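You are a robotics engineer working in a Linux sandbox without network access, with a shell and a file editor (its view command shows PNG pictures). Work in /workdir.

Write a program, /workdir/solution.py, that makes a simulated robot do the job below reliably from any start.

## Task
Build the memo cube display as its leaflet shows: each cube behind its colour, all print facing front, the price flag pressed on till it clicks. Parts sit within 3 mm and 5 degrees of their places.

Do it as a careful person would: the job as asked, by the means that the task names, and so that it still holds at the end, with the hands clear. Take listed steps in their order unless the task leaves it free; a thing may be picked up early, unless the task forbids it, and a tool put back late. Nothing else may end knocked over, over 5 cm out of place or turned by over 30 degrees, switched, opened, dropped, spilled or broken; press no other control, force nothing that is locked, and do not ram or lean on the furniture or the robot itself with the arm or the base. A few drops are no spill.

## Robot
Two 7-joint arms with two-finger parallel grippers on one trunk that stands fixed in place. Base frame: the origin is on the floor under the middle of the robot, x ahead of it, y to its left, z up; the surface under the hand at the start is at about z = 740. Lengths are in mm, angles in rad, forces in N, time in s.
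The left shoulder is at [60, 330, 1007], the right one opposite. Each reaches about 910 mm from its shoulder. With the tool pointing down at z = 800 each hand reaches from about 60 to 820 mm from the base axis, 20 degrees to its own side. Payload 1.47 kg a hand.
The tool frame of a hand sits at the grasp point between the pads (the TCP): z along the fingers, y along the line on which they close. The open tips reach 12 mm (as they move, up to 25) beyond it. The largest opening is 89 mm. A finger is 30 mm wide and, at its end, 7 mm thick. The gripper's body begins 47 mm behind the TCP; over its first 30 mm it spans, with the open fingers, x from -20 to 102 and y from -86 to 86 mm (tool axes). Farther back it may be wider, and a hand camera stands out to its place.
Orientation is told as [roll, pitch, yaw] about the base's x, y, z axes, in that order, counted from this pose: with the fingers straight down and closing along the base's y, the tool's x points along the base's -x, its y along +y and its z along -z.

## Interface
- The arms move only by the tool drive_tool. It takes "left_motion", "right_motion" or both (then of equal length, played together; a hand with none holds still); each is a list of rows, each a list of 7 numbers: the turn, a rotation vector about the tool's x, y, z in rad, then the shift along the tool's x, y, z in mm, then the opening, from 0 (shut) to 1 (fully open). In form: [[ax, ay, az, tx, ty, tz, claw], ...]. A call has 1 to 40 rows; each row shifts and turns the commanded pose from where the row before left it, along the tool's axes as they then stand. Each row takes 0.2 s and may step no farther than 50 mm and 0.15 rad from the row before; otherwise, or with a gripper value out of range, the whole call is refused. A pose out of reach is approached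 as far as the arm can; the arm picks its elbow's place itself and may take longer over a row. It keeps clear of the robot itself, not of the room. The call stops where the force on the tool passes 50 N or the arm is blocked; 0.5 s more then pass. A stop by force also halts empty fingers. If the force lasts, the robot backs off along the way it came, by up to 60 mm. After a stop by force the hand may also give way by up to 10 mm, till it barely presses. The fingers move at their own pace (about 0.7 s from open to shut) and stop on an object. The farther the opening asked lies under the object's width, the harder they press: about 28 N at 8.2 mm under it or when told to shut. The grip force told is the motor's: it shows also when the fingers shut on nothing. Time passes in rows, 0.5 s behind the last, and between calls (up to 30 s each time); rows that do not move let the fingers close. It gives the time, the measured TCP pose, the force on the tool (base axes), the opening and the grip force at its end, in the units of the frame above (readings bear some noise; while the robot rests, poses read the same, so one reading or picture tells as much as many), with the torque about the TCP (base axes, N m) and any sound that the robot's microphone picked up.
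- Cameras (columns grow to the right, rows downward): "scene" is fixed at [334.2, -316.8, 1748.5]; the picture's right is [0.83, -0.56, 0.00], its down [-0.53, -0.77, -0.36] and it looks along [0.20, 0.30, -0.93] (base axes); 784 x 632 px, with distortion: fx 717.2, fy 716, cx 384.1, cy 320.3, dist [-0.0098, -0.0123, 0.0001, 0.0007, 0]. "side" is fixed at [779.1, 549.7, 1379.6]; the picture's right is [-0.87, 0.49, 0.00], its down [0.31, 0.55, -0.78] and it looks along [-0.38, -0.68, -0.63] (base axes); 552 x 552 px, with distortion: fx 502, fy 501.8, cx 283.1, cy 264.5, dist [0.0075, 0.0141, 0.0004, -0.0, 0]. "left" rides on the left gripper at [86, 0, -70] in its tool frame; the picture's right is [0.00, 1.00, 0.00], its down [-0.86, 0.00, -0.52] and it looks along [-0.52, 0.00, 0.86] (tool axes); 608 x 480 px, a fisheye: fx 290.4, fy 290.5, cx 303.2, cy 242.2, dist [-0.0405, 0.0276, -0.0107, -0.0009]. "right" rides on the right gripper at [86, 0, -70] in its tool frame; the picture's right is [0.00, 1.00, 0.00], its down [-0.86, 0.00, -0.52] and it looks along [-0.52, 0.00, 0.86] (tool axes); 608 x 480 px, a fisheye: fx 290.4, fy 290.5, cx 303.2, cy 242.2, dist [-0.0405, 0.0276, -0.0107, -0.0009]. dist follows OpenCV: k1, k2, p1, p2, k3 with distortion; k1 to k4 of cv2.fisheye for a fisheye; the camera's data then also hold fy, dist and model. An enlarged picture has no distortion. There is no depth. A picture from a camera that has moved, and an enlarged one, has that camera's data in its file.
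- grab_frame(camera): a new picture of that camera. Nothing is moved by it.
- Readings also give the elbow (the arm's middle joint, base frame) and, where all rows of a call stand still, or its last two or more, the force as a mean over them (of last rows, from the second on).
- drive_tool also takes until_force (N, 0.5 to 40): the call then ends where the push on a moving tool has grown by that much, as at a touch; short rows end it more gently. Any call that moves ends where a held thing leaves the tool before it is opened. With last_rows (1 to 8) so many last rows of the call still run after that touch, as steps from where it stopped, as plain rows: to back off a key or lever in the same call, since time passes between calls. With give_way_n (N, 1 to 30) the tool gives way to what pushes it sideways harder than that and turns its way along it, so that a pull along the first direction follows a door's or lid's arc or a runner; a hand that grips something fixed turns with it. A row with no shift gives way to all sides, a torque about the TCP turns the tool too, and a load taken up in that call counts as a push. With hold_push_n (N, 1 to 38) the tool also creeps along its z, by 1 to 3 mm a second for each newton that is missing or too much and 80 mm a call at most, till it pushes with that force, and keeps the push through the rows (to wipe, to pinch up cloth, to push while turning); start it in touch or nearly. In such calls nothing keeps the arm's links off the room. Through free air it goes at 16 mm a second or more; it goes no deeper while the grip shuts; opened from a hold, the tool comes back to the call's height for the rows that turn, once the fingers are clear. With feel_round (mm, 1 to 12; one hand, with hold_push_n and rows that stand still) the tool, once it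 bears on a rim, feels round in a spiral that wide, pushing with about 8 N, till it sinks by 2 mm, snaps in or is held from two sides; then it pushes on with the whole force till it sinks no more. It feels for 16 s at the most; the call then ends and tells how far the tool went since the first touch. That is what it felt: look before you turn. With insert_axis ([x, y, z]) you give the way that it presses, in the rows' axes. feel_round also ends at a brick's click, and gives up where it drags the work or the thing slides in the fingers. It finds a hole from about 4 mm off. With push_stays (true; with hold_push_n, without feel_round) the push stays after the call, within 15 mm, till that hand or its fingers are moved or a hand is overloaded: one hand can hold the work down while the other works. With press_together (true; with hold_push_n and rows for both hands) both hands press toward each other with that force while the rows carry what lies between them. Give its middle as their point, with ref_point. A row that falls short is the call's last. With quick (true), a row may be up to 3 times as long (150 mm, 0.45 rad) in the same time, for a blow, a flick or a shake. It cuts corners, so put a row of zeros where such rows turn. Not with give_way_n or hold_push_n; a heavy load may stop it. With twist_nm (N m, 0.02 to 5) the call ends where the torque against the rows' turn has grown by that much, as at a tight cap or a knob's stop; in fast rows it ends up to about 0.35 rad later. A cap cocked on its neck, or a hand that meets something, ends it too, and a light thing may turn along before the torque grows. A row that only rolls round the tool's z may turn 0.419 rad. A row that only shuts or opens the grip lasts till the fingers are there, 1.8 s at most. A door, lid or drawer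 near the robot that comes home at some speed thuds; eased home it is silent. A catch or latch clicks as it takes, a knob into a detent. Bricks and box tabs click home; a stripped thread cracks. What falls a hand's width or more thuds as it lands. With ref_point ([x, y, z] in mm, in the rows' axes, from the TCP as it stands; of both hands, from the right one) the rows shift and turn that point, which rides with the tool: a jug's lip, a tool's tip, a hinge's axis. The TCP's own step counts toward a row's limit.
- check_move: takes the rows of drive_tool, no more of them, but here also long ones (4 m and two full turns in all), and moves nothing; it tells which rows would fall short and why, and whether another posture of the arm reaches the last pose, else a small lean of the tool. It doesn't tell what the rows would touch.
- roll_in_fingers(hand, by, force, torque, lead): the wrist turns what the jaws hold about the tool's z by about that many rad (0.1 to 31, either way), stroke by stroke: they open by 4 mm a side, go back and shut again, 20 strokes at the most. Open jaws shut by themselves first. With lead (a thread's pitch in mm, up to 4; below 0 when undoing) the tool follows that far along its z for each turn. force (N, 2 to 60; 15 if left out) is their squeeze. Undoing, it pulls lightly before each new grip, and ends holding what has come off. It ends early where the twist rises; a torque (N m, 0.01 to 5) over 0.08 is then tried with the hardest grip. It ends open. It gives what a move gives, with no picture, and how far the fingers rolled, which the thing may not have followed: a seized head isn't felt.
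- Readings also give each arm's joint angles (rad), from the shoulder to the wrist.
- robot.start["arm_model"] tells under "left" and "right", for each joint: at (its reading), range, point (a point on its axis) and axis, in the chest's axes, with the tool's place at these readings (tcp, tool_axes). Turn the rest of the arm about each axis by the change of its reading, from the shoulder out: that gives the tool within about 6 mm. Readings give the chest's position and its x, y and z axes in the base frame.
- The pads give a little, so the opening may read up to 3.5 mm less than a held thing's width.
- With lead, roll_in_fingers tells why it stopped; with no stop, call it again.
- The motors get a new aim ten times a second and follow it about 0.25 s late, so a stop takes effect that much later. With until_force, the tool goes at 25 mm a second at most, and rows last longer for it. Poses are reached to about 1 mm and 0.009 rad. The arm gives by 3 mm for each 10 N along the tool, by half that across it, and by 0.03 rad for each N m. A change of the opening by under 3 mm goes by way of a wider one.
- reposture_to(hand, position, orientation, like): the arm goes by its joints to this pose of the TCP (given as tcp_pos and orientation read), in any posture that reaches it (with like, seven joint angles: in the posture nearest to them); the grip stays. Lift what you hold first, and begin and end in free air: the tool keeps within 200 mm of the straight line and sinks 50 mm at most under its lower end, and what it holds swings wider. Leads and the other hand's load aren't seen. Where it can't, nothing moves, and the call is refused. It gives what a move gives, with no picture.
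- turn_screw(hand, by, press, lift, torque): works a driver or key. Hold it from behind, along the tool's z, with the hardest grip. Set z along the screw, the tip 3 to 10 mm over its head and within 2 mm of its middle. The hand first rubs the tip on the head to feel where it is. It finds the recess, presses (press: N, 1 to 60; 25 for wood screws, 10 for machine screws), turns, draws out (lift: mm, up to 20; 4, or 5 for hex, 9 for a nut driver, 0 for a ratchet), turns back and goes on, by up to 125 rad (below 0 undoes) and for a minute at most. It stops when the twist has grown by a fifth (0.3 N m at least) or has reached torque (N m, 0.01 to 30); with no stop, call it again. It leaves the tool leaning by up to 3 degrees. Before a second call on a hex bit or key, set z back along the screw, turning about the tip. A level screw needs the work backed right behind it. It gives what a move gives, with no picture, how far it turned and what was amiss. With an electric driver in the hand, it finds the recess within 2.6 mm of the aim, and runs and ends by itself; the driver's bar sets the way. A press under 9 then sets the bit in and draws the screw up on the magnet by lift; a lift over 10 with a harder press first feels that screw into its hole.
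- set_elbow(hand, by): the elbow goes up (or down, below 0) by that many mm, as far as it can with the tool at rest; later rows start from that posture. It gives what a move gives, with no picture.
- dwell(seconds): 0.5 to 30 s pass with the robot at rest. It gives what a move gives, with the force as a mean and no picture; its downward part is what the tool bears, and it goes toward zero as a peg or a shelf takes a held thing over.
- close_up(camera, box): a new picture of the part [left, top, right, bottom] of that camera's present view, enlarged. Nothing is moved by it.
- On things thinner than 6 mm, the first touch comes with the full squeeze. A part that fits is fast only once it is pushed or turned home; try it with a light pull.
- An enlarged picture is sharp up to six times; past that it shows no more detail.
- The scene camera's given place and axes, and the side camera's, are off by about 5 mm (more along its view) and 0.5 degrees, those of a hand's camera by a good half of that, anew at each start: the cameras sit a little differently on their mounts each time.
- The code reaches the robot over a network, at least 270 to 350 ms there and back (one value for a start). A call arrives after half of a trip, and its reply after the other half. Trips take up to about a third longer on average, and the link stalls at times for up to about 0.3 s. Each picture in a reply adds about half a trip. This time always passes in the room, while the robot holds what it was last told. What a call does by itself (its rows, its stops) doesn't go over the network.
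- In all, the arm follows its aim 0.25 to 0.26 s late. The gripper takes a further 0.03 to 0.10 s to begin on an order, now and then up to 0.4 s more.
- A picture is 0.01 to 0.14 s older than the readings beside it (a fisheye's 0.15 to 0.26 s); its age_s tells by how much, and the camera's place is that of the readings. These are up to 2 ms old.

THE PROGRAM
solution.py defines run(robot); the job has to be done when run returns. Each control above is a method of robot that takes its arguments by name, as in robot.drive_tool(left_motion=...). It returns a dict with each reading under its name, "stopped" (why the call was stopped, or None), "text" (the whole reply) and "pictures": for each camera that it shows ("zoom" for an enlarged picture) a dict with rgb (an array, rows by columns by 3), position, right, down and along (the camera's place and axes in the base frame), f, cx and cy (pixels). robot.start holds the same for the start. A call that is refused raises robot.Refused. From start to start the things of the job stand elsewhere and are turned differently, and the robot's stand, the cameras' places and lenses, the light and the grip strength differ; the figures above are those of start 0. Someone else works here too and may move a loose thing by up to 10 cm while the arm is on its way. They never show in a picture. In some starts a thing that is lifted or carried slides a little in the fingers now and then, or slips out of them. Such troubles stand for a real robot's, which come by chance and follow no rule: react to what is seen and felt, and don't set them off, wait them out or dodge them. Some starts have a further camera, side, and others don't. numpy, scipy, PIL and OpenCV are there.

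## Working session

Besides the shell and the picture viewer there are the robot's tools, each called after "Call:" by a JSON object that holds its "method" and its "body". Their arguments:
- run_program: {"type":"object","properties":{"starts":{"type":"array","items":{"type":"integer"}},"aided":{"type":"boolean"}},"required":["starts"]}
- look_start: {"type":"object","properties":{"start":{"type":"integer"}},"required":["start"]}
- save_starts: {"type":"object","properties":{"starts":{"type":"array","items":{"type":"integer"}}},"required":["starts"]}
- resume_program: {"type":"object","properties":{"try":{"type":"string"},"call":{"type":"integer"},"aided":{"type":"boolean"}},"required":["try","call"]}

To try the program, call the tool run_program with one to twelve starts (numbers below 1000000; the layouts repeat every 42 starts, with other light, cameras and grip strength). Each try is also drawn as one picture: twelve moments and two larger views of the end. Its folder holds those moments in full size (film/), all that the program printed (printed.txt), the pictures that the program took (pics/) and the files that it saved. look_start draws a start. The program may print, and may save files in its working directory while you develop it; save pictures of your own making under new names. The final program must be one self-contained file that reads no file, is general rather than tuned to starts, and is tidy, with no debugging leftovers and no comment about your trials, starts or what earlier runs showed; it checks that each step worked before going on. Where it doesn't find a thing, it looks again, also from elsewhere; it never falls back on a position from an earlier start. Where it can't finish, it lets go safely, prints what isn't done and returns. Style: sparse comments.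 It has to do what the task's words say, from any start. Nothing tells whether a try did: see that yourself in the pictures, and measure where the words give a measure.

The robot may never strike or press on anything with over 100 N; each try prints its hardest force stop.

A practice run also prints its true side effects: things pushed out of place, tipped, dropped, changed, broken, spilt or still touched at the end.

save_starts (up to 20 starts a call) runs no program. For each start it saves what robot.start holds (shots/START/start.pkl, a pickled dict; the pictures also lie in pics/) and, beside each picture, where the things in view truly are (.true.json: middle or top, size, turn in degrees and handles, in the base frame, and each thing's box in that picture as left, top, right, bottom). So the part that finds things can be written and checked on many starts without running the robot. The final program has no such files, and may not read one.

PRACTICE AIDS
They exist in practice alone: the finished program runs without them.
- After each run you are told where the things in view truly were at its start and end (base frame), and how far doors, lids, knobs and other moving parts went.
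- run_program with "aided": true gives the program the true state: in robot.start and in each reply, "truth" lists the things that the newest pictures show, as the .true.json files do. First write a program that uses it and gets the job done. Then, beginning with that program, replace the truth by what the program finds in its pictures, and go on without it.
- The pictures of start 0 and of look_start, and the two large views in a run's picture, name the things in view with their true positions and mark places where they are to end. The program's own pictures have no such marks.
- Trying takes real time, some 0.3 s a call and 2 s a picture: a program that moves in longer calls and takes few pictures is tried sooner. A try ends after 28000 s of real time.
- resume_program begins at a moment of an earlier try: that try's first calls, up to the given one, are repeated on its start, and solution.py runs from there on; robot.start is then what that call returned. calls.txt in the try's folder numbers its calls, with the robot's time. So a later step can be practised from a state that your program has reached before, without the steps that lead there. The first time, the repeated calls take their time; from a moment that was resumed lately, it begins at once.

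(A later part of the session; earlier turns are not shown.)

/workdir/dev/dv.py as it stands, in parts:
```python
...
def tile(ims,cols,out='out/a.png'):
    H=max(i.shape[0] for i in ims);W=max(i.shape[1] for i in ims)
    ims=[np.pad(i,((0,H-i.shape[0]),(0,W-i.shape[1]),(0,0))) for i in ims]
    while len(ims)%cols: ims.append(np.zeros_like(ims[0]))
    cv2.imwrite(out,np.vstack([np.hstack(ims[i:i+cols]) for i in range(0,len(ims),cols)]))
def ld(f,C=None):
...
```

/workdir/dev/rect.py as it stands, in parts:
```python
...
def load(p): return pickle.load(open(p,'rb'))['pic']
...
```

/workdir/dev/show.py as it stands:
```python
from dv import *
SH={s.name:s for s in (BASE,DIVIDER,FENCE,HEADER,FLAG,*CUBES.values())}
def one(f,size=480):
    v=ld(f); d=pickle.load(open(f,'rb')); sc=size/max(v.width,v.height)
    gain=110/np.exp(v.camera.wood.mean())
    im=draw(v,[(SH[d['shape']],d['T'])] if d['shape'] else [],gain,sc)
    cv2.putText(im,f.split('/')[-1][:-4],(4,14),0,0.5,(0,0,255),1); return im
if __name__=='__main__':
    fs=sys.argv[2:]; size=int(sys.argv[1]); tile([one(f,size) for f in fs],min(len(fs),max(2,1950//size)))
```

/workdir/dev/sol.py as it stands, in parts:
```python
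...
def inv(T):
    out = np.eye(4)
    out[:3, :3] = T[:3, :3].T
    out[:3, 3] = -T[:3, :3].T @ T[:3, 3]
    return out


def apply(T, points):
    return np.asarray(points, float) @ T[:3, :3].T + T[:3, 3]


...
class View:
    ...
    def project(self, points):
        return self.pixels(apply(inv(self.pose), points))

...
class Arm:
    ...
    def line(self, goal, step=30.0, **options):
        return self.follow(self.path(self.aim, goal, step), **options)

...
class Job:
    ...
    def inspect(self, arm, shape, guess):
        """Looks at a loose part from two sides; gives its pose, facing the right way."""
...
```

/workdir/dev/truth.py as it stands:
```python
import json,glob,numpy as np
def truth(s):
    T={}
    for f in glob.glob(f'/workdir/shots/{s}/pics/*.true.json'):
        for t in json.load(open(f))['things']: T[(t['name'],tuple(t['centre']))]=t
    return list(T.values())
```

```bash
cd /workdir; grep -E "survey" runs/014_start5/log.txt | cut -c1-150; dev/lg 014_start5 | awk '/==== fence/{f=1} f' | head -8; dev/lg 014_start9 300 | grep -B6 -A2 "divider is not"; dev/lg 014_start9 330 | awk '/==== fence/{f=1} f' | grep -vE "facing|options|check"; python3 dev/show.py 480 runs/014_start5/v*survey.pkl runs/014_start5/v16*inspect.pkl
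```

```text
[31] survey scene yellow cube 0.92 0.76 err [0.9, -2.5, -0.9] -90 tilt 0
[32] survey scene blue cube 0.88 0.89 err [0.7, -2.1, -1.0] -180 tilt 0
[33] survey scene green cube 0.87 0.73 err [1.2, -2.2, -0.6] -1 tilt 0
[34] survey scene pink cube 0.86 0.8 err [0.6, -2.3, -0.7] -0 tilt 0
[35] survey scene header 0.81 0.87 err [-0.8, -3.1, -0.3] 179 tilt 2
[36] survey scene flag 0.92 0.93 err [0.9, -3.1, -0.3] -0 tilt 0
[37] survey scene fence 0.46 0.55 err [-73.3, 843.3, -0.1] -96 tilt 0
[38] survey scene divider 0.86 0.83 err [0.8, -2.7, 0.5] 180 tilt 0
[39] survey scene divider 0.81 0.88 err [0.4, -3.0, 0.4] -180 tilt 0
[40] survey scene divider 0.7 0.83 err [1.3, -3.8, 0.5] 180 tilt 0
[162] survey scene fence 0.45 0.59 err [-73.4, 842.6, -0.1] -96 tilt 0
[174] survey scene fence 0.47 0.53 err [-73.3, 843.3, -0.0] -96 tilt 0
[149] ==== fence 277
[157] facing fence [0.21 0.36]
[157] inspect fence 0.31 err [-76.2, 860.0, 1.2] 84 tilt 0
[157] TROUBLE the fence is not where it was
[162] ==== fence 300
[169] facing fence [0.21 0.36]
[169] inspect fence 0.31 err [-76.2, 860.2, 1.1] 84 tilt 0
[169] TROUBLE the fence is not where it was
[109]   peck (0, 0) [ 0.3 -0.6 -0.7 22.9 23. ] [-1.  -0.6 -0.7  5.6  5.7] False [-0.8   3.08 -0.09] [-0.01  0.02 -0.07] 
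[111]   peck (0, 0) [-1.1 -0.6 -0.7  5.5  5.6] [-0.9 -0.1 -0.5  0.5  0.6] True [-1.72 -2.65 -0.11] [-0.07 -0.    0.02] 
[114] placed err [1.4, -0.3, 0.5] 0 tilt 0
[114] ==== divider 223
[121] facing divider [0.02 0.31]
[121] inspect divider 0.48 err [1.6, -1.0, -1.9] 1 tilt 0
[121] TROUBLE the divider is not where it was
[126] ==== divider 245
[132] facing divider [0.04 0.41]
[170] ==== fence 325
[178] inspect fence 0.92 err [1.2, -0.9, 0.2] 0 tilt 0
[178] patches (0, 1, 2, 3) [[0.15, 0.99, 0.58, 0.82], [0.75, 0.1, 0.34, 0.68], [0.24, 0.6, 0.2, 0.63], [0.85, 1.09, 0.92, 0.33]]
[179] post 1.2 [202.   1. 977.] -0.0 40
[187] grip 2.8 25.3 [ 0.  -0.2  0.4] [-1.11 -0.51 -0.36] [ 0.03  0.02 -0.08]
[190] base right 0.94 [-0.19  0.15  0.09] [-0.04 -0.04 -0.04]
[192] base left 0.89 [-0.76 -0.67 -0.16] [ 0.02 -0.05  0.4 ]
[193] in hand 0.75 [ 2.55  2.34 -6.16] [ 0.5  -3.61 -0.27] err [2.3, -0.2, 0.2] -0 tilt 4
[199]   peck (0, 0) [-0.5  0.1  0.3 26.7 36.6] [-0.7  1.1  1.3 22.1 31.8] True [ 0.68  0.72 -1.  ] [0.01 0.02 0.  ] 
[201]   peck (0, 0) [-0.4  0.5  1.2 18.9 26.2] [-0.5  0.7  1.3 19.9 24.4] True [-0.38 -0.71  0.7 ] [ 0.04 -0.03 -0.05] 
[203]   peck (0.8, 0) [-0.5  1.2  2.3 17.4 25.8] [-0.7  0.9  1.8 18.4 24.5] True [-0.49 -0.32  0.9 ] [-0.03  0.01 -0.08] 
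[205]   peck (-0.8, 0) [ 0.1  1.1 -0.1 14.9 25.8] [ 0.2  0.7  0.1 11.7 18.3] False [-0.11  0.2   1.5 ] [ 0.   -0.08 -0.01] 
[210] press -0.1 [-0.9 -0.1  1.9]
[212] placed err [1.6, -0.1, 0.2] 0 tilt 0
[212] ==== yellow cube 404
[220] inspect yellow cube 0.71 err [0.9, 0.5, -0.4] -0 tilt 0
[230] grip 50.8 28.0 [0.2 1.1 0.9] [ 0.35 -2.04 -0.26] [-0.11  0.23 -0.08]
[234] base left 0.93 [-0.14 -0.14 -0.04] [0.   0.06 0.18]
[235] in hand 0.97 [-0.36 -0.05 -0.09] [-0.31 -0.28  0.3 ] err [1.5, -1.1, -0.6] 1 tilt 0
[240]   peck (0, 0) [ 0.9  0.7  0.9 32.4 32.5] [ 0.7  0.5  0.7 25.  25.1] False [-0.28 -0.61 -0.2 ] [ 0.02  0.01 -0.01] 
[242]   peck (0, 0) [ 0.6  0.5  0.7 25.2 25.3] [ 1.   0.7  0.9 21.3 21.4] True [-1.06 -1.43  1.  ] [-0.02 -0.03  0.02] 
[244]   peck (0, 0) [ 0.6  0.5  0.8 19.6 19.7] [ 0.5  0.7  0.9 -1.6 -1.5] False [ 1.85 -1.75  1.8 ] [-0.11 -0.01 -0.03] 
[247] placed err [0.7, -0.5, 0.3] 0 tilt 0
[247] ==== blue cube 471
[253] inspect blue cube 0.62 err [1.4, -0.0, 0.5] 0 tilt 0
[262] grip 51.1 27.8 [ 0.1 -0.2  0.7] [ 0.25 -0.67  0.17] [-0.29  0.   -0.2 ]
[263] LOST blue cube [706. 151. 822.] 39.2 
[263] TROUBLE the blue cube slipped out of the fingers
[268] ==== blue cube 514
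[275] inspect blue cube 0.63 err [1.4, -0.7, 0.4] -0 tilt 0
[277] travel short left [707. 152. 876.] ((6.15432114373941), (0.004592416704879736)) 2.74 [ 0.25  0.8   0.02  1.16 -0.02  1.19  2.7 ] None
[284] grip 50.9 28.2 [-0.4 -1.  -0.1] [-0.01  0.08 -0.18] [0.17 0.   0.07]
[287] base left 0.94 [ 0.09 -0.32  0.29] [-0.04 -0.04 -0.01]
[288] in hand 0.95 [ 0.24 -0.05 -0.7 ] [-0.22  0.82 -0.05] err [1.2, -1.8, -1.0] 0 tilt 0
[292]   peck (0, 0) [-0.2  0.5  0.5 32.  32.1] [-0.2  0.2  0.1 26.4 26.5] False [ 1.03 -1.07  0.  ] [-0.06 -0.07 -0.07] 
[294]   peck (0, 0) [-0.2  0.3  0.2 26.4 26.6] [-0.   0.7  0.7 19.  19.1] False [0.2 0.  0.6] [0.02 0.05 0.05] 
[296]   peck (0, 0) [-0.   0.7  0.7 19.3 19.4] [ 0.2  0.5  0.5 -1.2 -1.2] False [ 1.31 -0.67  3.5 ] [-0.07  0.06 -0.01] 
[299] placed err [0.8, -1.2, 0.5] 0 tilt 0
[299] ==== green cube 572
[305] inspect green cube 0.59 err [1.6, 0.9, 0.6] -0 tilt 0
[314] grip 50.7 27.9 [-0.1 -0.2  0.1] [ 0.31 -0.63  0.59] [-0.11  0.17  0.11]
[317] base left 0.87 [-0.03  0.14  0.23] [-0.03 -0.    0.  ]
[318] in hand 0.97 [ 0.77 -0.16 -0.18] [-0.23 -0.29  0.28] err [1.2, -1.6, -0.9] 1 tilt 0
[324]   peck (0, 0) [ 0.2 -0.3 -0.4 32.6 32.7] [ 0.  -0.7 -0.7 26.  26.1] False [ 0.5  -0.09  1.1 ] [ 0.01 -0.04  0.01] 
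[326]   peck (0, 0) [-0.1 -0.4 -0.4 26.4 26.5] [ 0.  -0.4 -0.4 20.9 21. ] False [-0.61  0.38 -0.4 ] [-0.01 -0.02  0.04] 
[328]   peck (0, 0) [ 0.1 -0.3 -0.3 20.7 20.8] [ 0.4  0.5  0.5 -1.1 -1. ] False [ 0.71 -0.38  1.6 ] [-0.01 -0.09  0.05] 
[331] placed err [1.4, -1.8, 0.6] 0 tilt 0
[331] ==== pink cube 631
[338] inspect pink cube 0.72 err [1.7, 0.8, -0.1] 1 tilt 0
[347] grip 50.8 27.7 [0.1 0.2 1.2] [-0.26 -0.74  0.03] [ 0.11 -0.11 -0.05]
[350] base left 0.98 [ 0.44 -0.43 -0.08] [-0.04 -0.03 -0.02]
[351] in hand 0.99 [ 0.54 -0.32 -0.18] [-0.19  0.06  0.15] err [1.0, -2.0, -0.5] 0 tilt 0
[357]   peck (0, 0) [ 0.9 -0.6 -0.5 31.1 31.2] [ 0.9 -0.1  0.1 24.9 25. ] False [ 0.7   0.12 -0.9 ] [0.02 0.05 0.04] 
[359]   peck (0, 0) [ 1.1 -0.2 -0.  25.4 25.5] [ 0.6 -0.7 -0.5 18.7 18.8] False [ 0.29  0.41 -0.2 ] [-0.05  0.04 -0.01] 
[361]   peck (0, 0) [ 0.6 -0.5 -0.3 19.  19.1] [ 1.1  0.3  0.4 -1.2 -1.1] False [-0.92  0.47  2.2 ] [-0.01  0.05  0.04] 
[364] placed err [1.3, -0.8, 0.4] 0 tilt 0
[364] ==== header 690
[371] inspect header 0.81 err [1.3, -0.0, 0.1] 0 tilt 2
[372] post 1.6 [ 313.   77. 1021.] -0.26 24
[381] grip 2.9 24.7 [ 0.8 -0.1 -1.1] [-0.3   0.31  0.1 ] [-0.08  0.18 -0.16]
[384] base right 0.49 [-0.43  0.54 -0.28] [ 0.02 -0.   -0.28]
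[384] TROUBLE the base is not where it was
```

View /workdir/out/a.png

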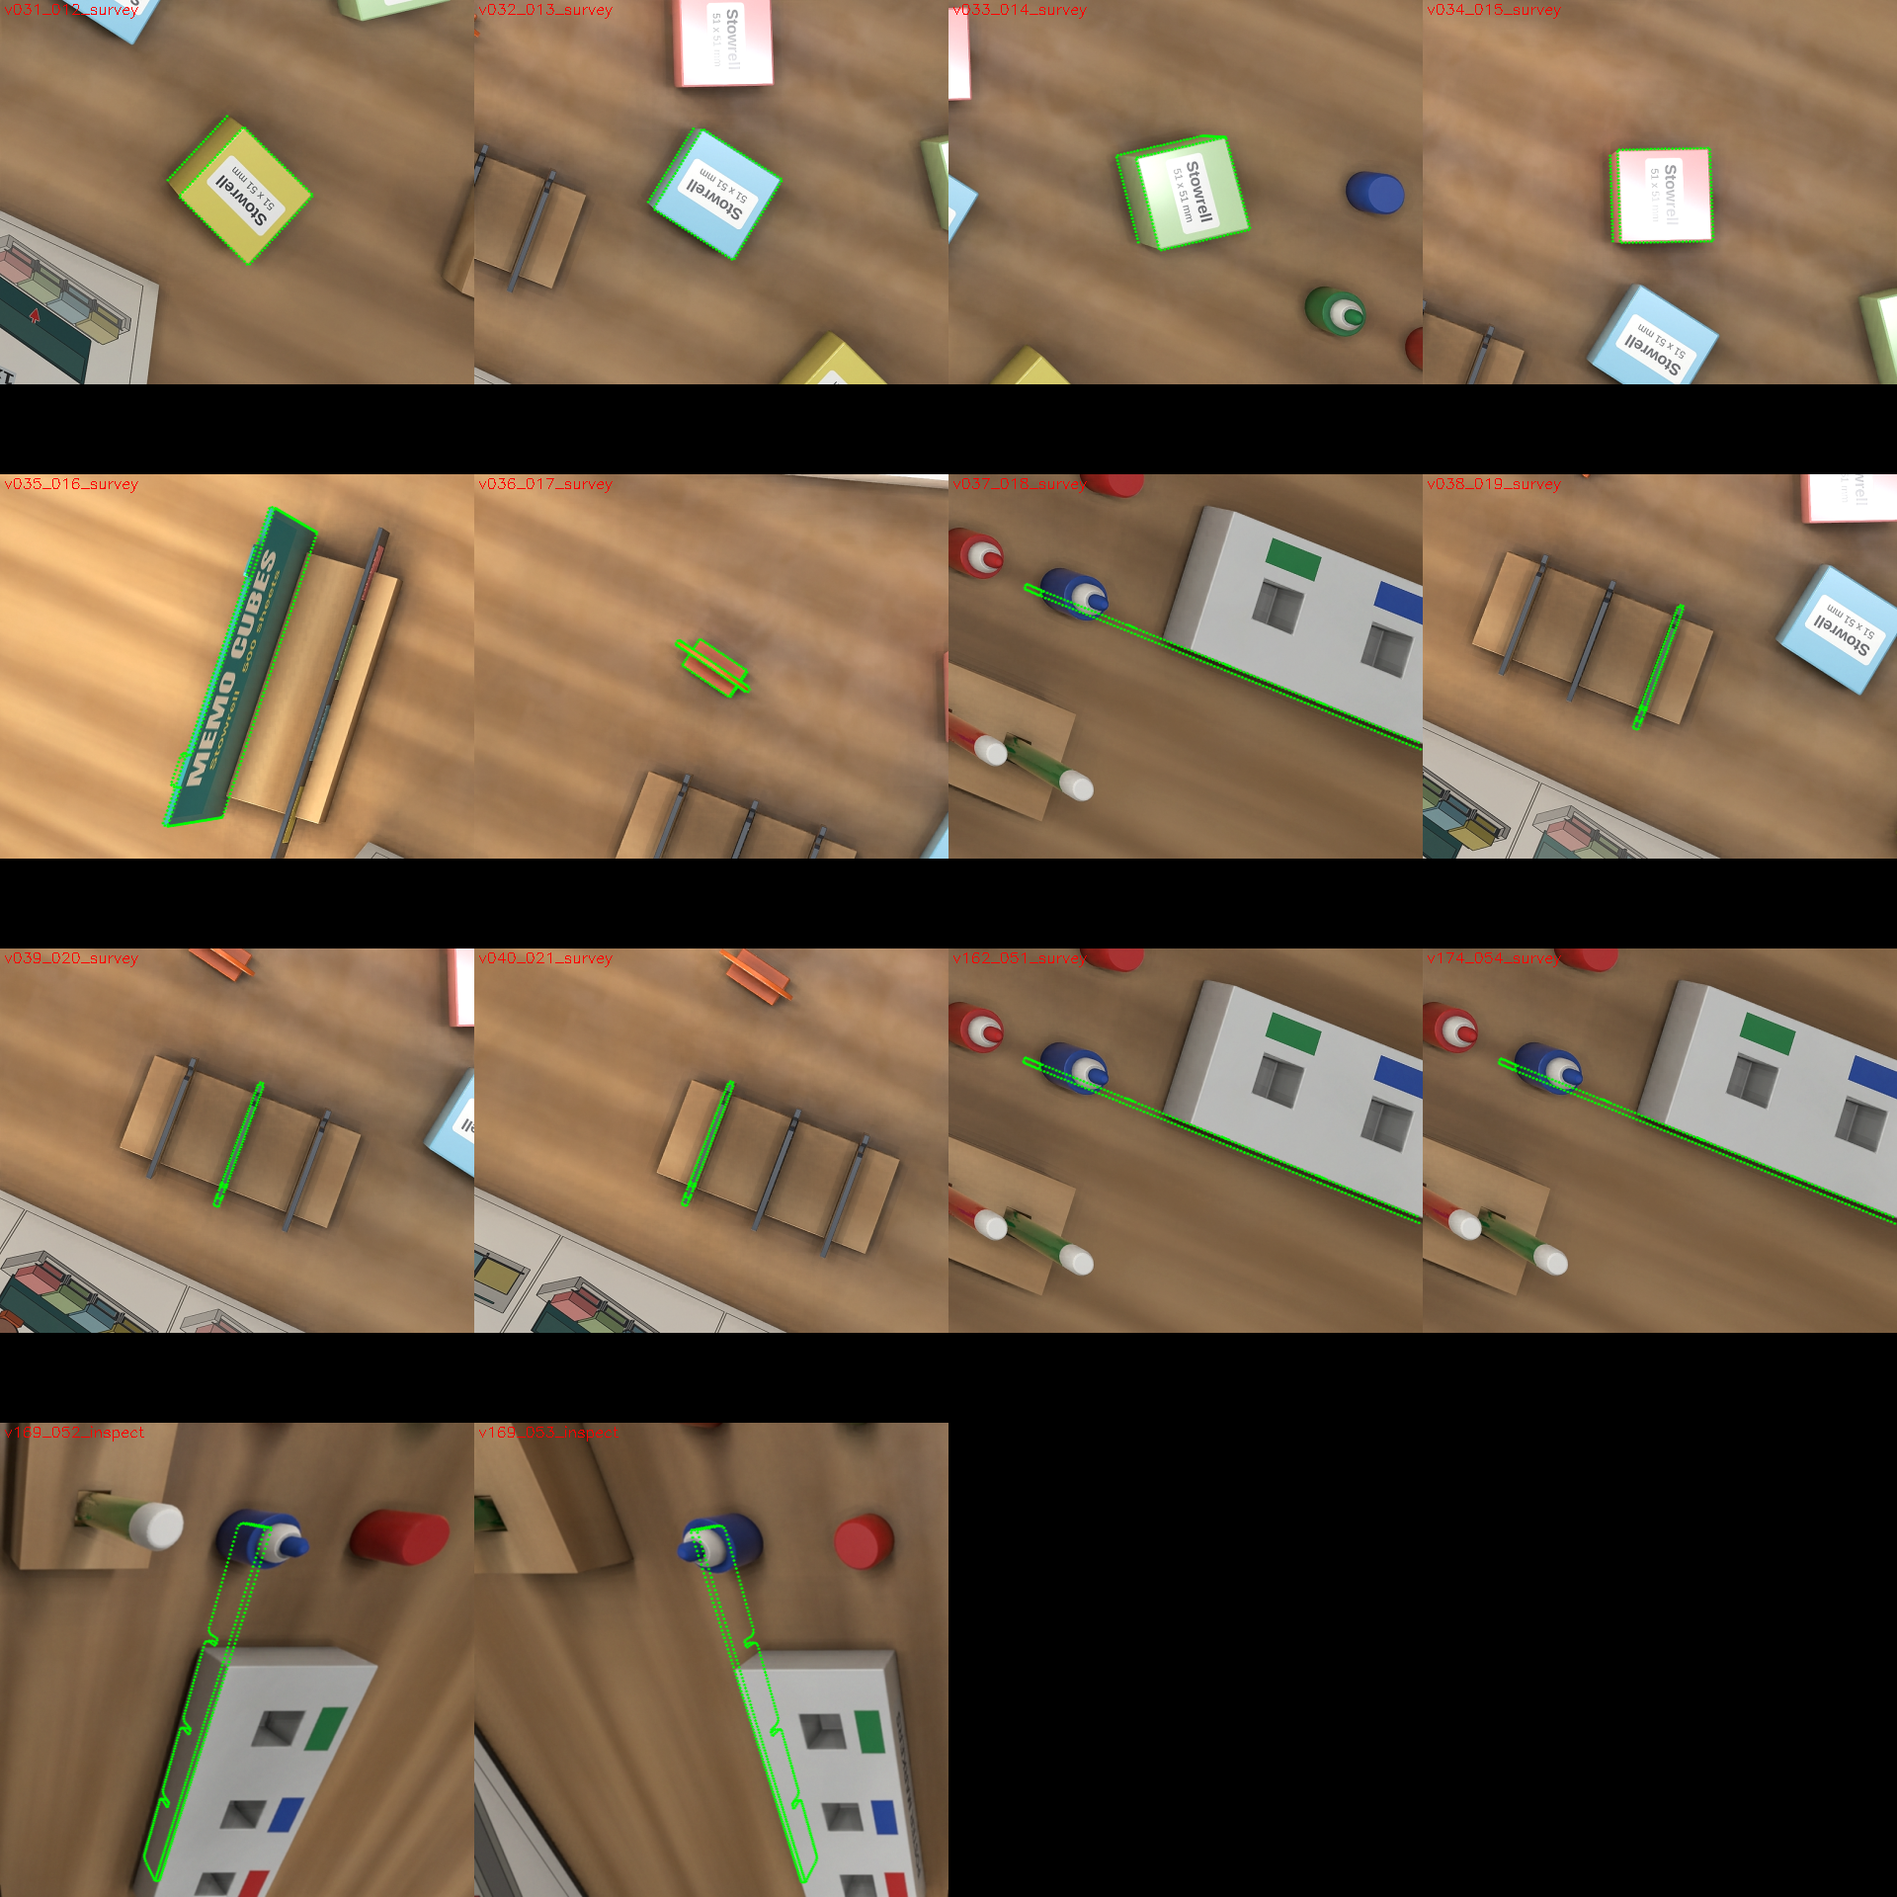

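```bash
cd /workdir && python3 dev/show.py 480 runs/014_start9/v121*inspect.pkl runs/014_start9/v384*base.pkl runs/014_start9/v19[23]*.pkl runs/014_start9/v305*inspect.pkl; grep -E "divider" runs/014_start9/log.txt | grep -E "survey|neigh" | cut -c1-150; sed -n 258,266p runs/014_start9/calls.txt; ls -l --time-style=full-iso runs/014_start9/v0[0-6]*.pkl | awk '{print $7,$9}' | head -30
```

```text
[38] survey scene divider 0.97 0.71 err [0.9, -0.2, 0.4] 179 tilt 0
[39] survey scene divider 0.96 0.72 err [1.4, -0.6, 0.2] 179 tilt 0
[40] survey scene divider 0.56 0.29 err [-462.8, 266.6, 0.5] -101 tilt 0
[47]   neighbour divider 0.71 err [2.0, 0.1, 0.7] 179 tilt 0
[48] survey right divider 0.79 0.73 err [1.9, 0.3, -1.0] 180 tilt 0
[86]   neighbour divider 0.48 err [1.2, -0.0, -1.3] 179 tilt 0
[126] survey scene divider 0.96 0.72 err [1.5, -0.4, 0.2] 179 tilt 0
258 494.4 s drive_tool
259 495.5 s drive_tool
260 498.4 s drive_tool
261 498.9 s close_up
262 500.4 s drive_tool
263 502.5 s drive_tool
264 503.6 s drive_tool
265 504.7 s drive_tool
266 513.6 s drive_tool
19:30:47.018028036 runs/014_start9/v015_001_calright.pkl
19:30:47.018471626 runs/014_start9/v015_002_calright.pkl
19:30:47.018762226 runs/014_start9/v015_003_calright.pkl
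19:30:47.019040356 runs/014_start9/v015_004_calright.pkl
19:30:47.019321766 runs/014_start9/v015_005_calright.pkl
19:31:07.264664789 runs/014_start9/v027_006_calleft.pkl
19:31:07.265101549 runs/014_start9/v027_007_calleft.pkl
19:31:07.265538919 runs/014_start9/v027_008_calleft.pkl
19:31:07.265828869 runs/014_start9/v027_009_calleft.pkl
19:31:07.266116019 runs/014_start9/v027_010_calleft.pkl
19:31:13.519349527 runs/014_start9/v030_011_scene.pkl
19:31:15.650567310 runs/014_start9/v031_012_survey.pkl
19:31:17.671476859 runs/014_start9/v032_013_survey.pkl
19:31:19.888482807 runs/014_start9/v033_014_survey.pkl
19:31:21.967401173 runs/014_start9/v034_015_survey.pkl
19:31:25.280876196 runs/014_start9/v035_016_survey.pkl
19:31:27.097026787 runs/014_start9/v036_017_survey.pkl
19:31:32.737631811 runs/014_start9/v037_018_survey.pkl
19:31:34.643399537 runs/014_start9/v038_019_survey.pkl
19:31:35.775627590 runs/014_start9/v039_020_survey.pkl
19:31:36.942247090 runs/014_start9/v040_021_survey.pkl
19:31:46.673673210 runs/014_start9/v047_022_inspect.pkl
19:31:46.674219790 runs/014_start9/v047_023_inspect.pkl
19:31:48.466646714 runs/014_start9/v048_024_survey.pkl
19:31:59.867807104 runs/014_start9/v053_025_check.pkl
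19:32:04.660631508 runs/014_start9/v058_026_check.pkl
19:32:11.323290701 runs/014_start9/v062_027_base.pkl
19:32:13.530577340 runs/014_start9/v064_028_base.pkl
19:32:14.691552240 runs/014_start9/v065_029_held.pkl
19:32:14.692091430 runs/014_start9/v065_030_held.pkl
```

View /workdir/out/a.png

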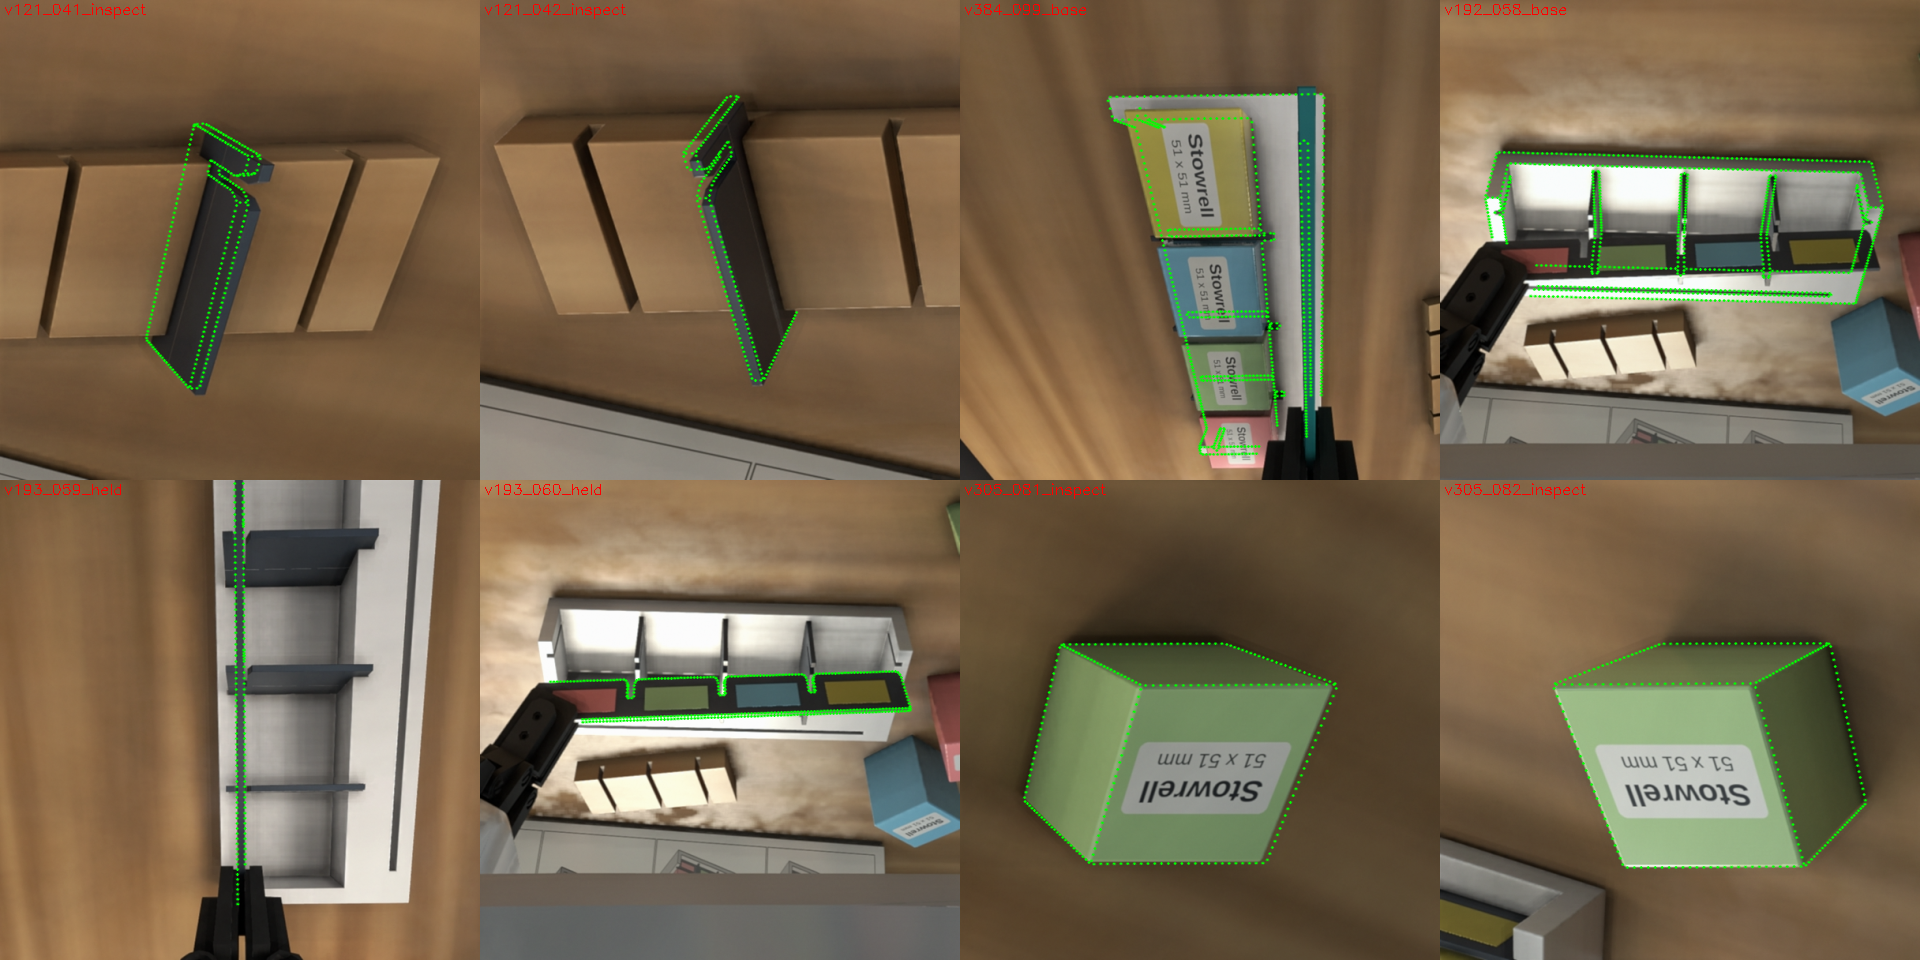

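```bash
cd /workdir && for r in 014_start5 014_start9 013_start0 013_start3 013_start5 013_start9; do echo $r $(ls -l --time-style=+%T runs/$r/v*.pkl | awk '{print $6}' | sed -n '1p;$p') film $(ls -l --time-style=+%T runs/$r/film.png | awk '{print $6}'); done; ls -l --time-style=+%T runs/014_start9/v*.pkl | awk '{print $6,substr($7,17)}' | awk 'NR%6==0' | tr '\n' ' '; du -sh runs
```

```text
014_start5 19:30:46 19:37:05 film 00:00:00
014_start9 19:30:47 19:46:34 film 00:00:00
013_start0 19:08:42 19:24:14 film 00:00:00
013_start3 19:08:41 19:16:56 film 00:00:00
013_start5 19:08:38 19:16:27 film 00:00:00
013_start9 19:08:38 19:16:49 film 00:00:00
19:31:07 v027_006_calleft.pkl 19:31:15 v031_012_survey.pkl 19:31:32 v037_018_survey.pkl 19:31:48 v048_024_survey.pkl 19:32:14 v065_030_held.pkl 19:33:10 v100_036_base.pkl 19:34:09 v121_042_inspect.pkl 19:35:32 v146_048_base.pkl 19:37:23 v178_054_inspect.pkl 19:38:13 v193_060_held.pkl 19:40:36 v234_066_base.pkl 19:41:48 v261_072_check.pkl 19:42:52 v287_078_base.pkl 19:43:44 v313_084_check.pkl 19:44:55 v341_090_check.pkl 19:46:02 v371_096_inspect.pkl 1.4G	runs
```

```bash
cd /workdir && df -h . | tail -1; rm -rf runs/00[5-8]* runs/010* runs/01[1-3]*/pics runs/01[1-3]*/film; cd dev; cat > t2.py <<'E'
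from dv import *
ims=[]
def rect(f,xs,zs,y,sc=12):
    v=ld(f); d=pickle.load(open(f,'rb')); T=d['T']
    X=np.arange(*xs,1/sc); Z=np.arange(*zs,1/sc)[::-1]
    P=np.stack(np.broadcast_arrays(X[None],y,Z[:,None]),-1)
    im=cv2.remap(v.rgb[:,:,::-1].copy(),v.project(apply(T,P)).astype(np.float32),None,cv2.INTER_CUBIC)
    im=np.clip(im*1.5,0,255).astype(np.uint8)
    for x in range(xs[0],xs[1]):
        if x%5==0: cv2.line(im,(int((x-xs[0])*sc),0),(int((x-xs[0])*sc),12),(0,255,255)); cv2.putText(im,str(x),(int((x-xs[0])*sc)+2,22),0,.4,(0,255,255))
    for z in range(zs[0],zs[1]):
        if z%5==0: r=int((zs[1]-z)*sc); cv2.line(im,(0,r),(12,r),(0,255,255)); cv2.putText(im,str(z),(14,r),0,.4,(0,255,255))
    return im
for f in sorted(glob.glob('../runs/013_start0/v3[13]*inspect.pkl'))+sorted(glob.glob('../runs/014_start9/v371*inspect.pkl')):
    v=ld(f); T=pickle.load(open(f,'rb'))['T']; s=np.sign(apply(inv(T),v.eye)[1])
    ims.append(rect(f,(50,103),(105,131),1.5*s))
tile(ims,3,'../out/a.png')
E
python3 t2.py
```

```text
/dev/vda        252G  3.1G   79G   4% /
```

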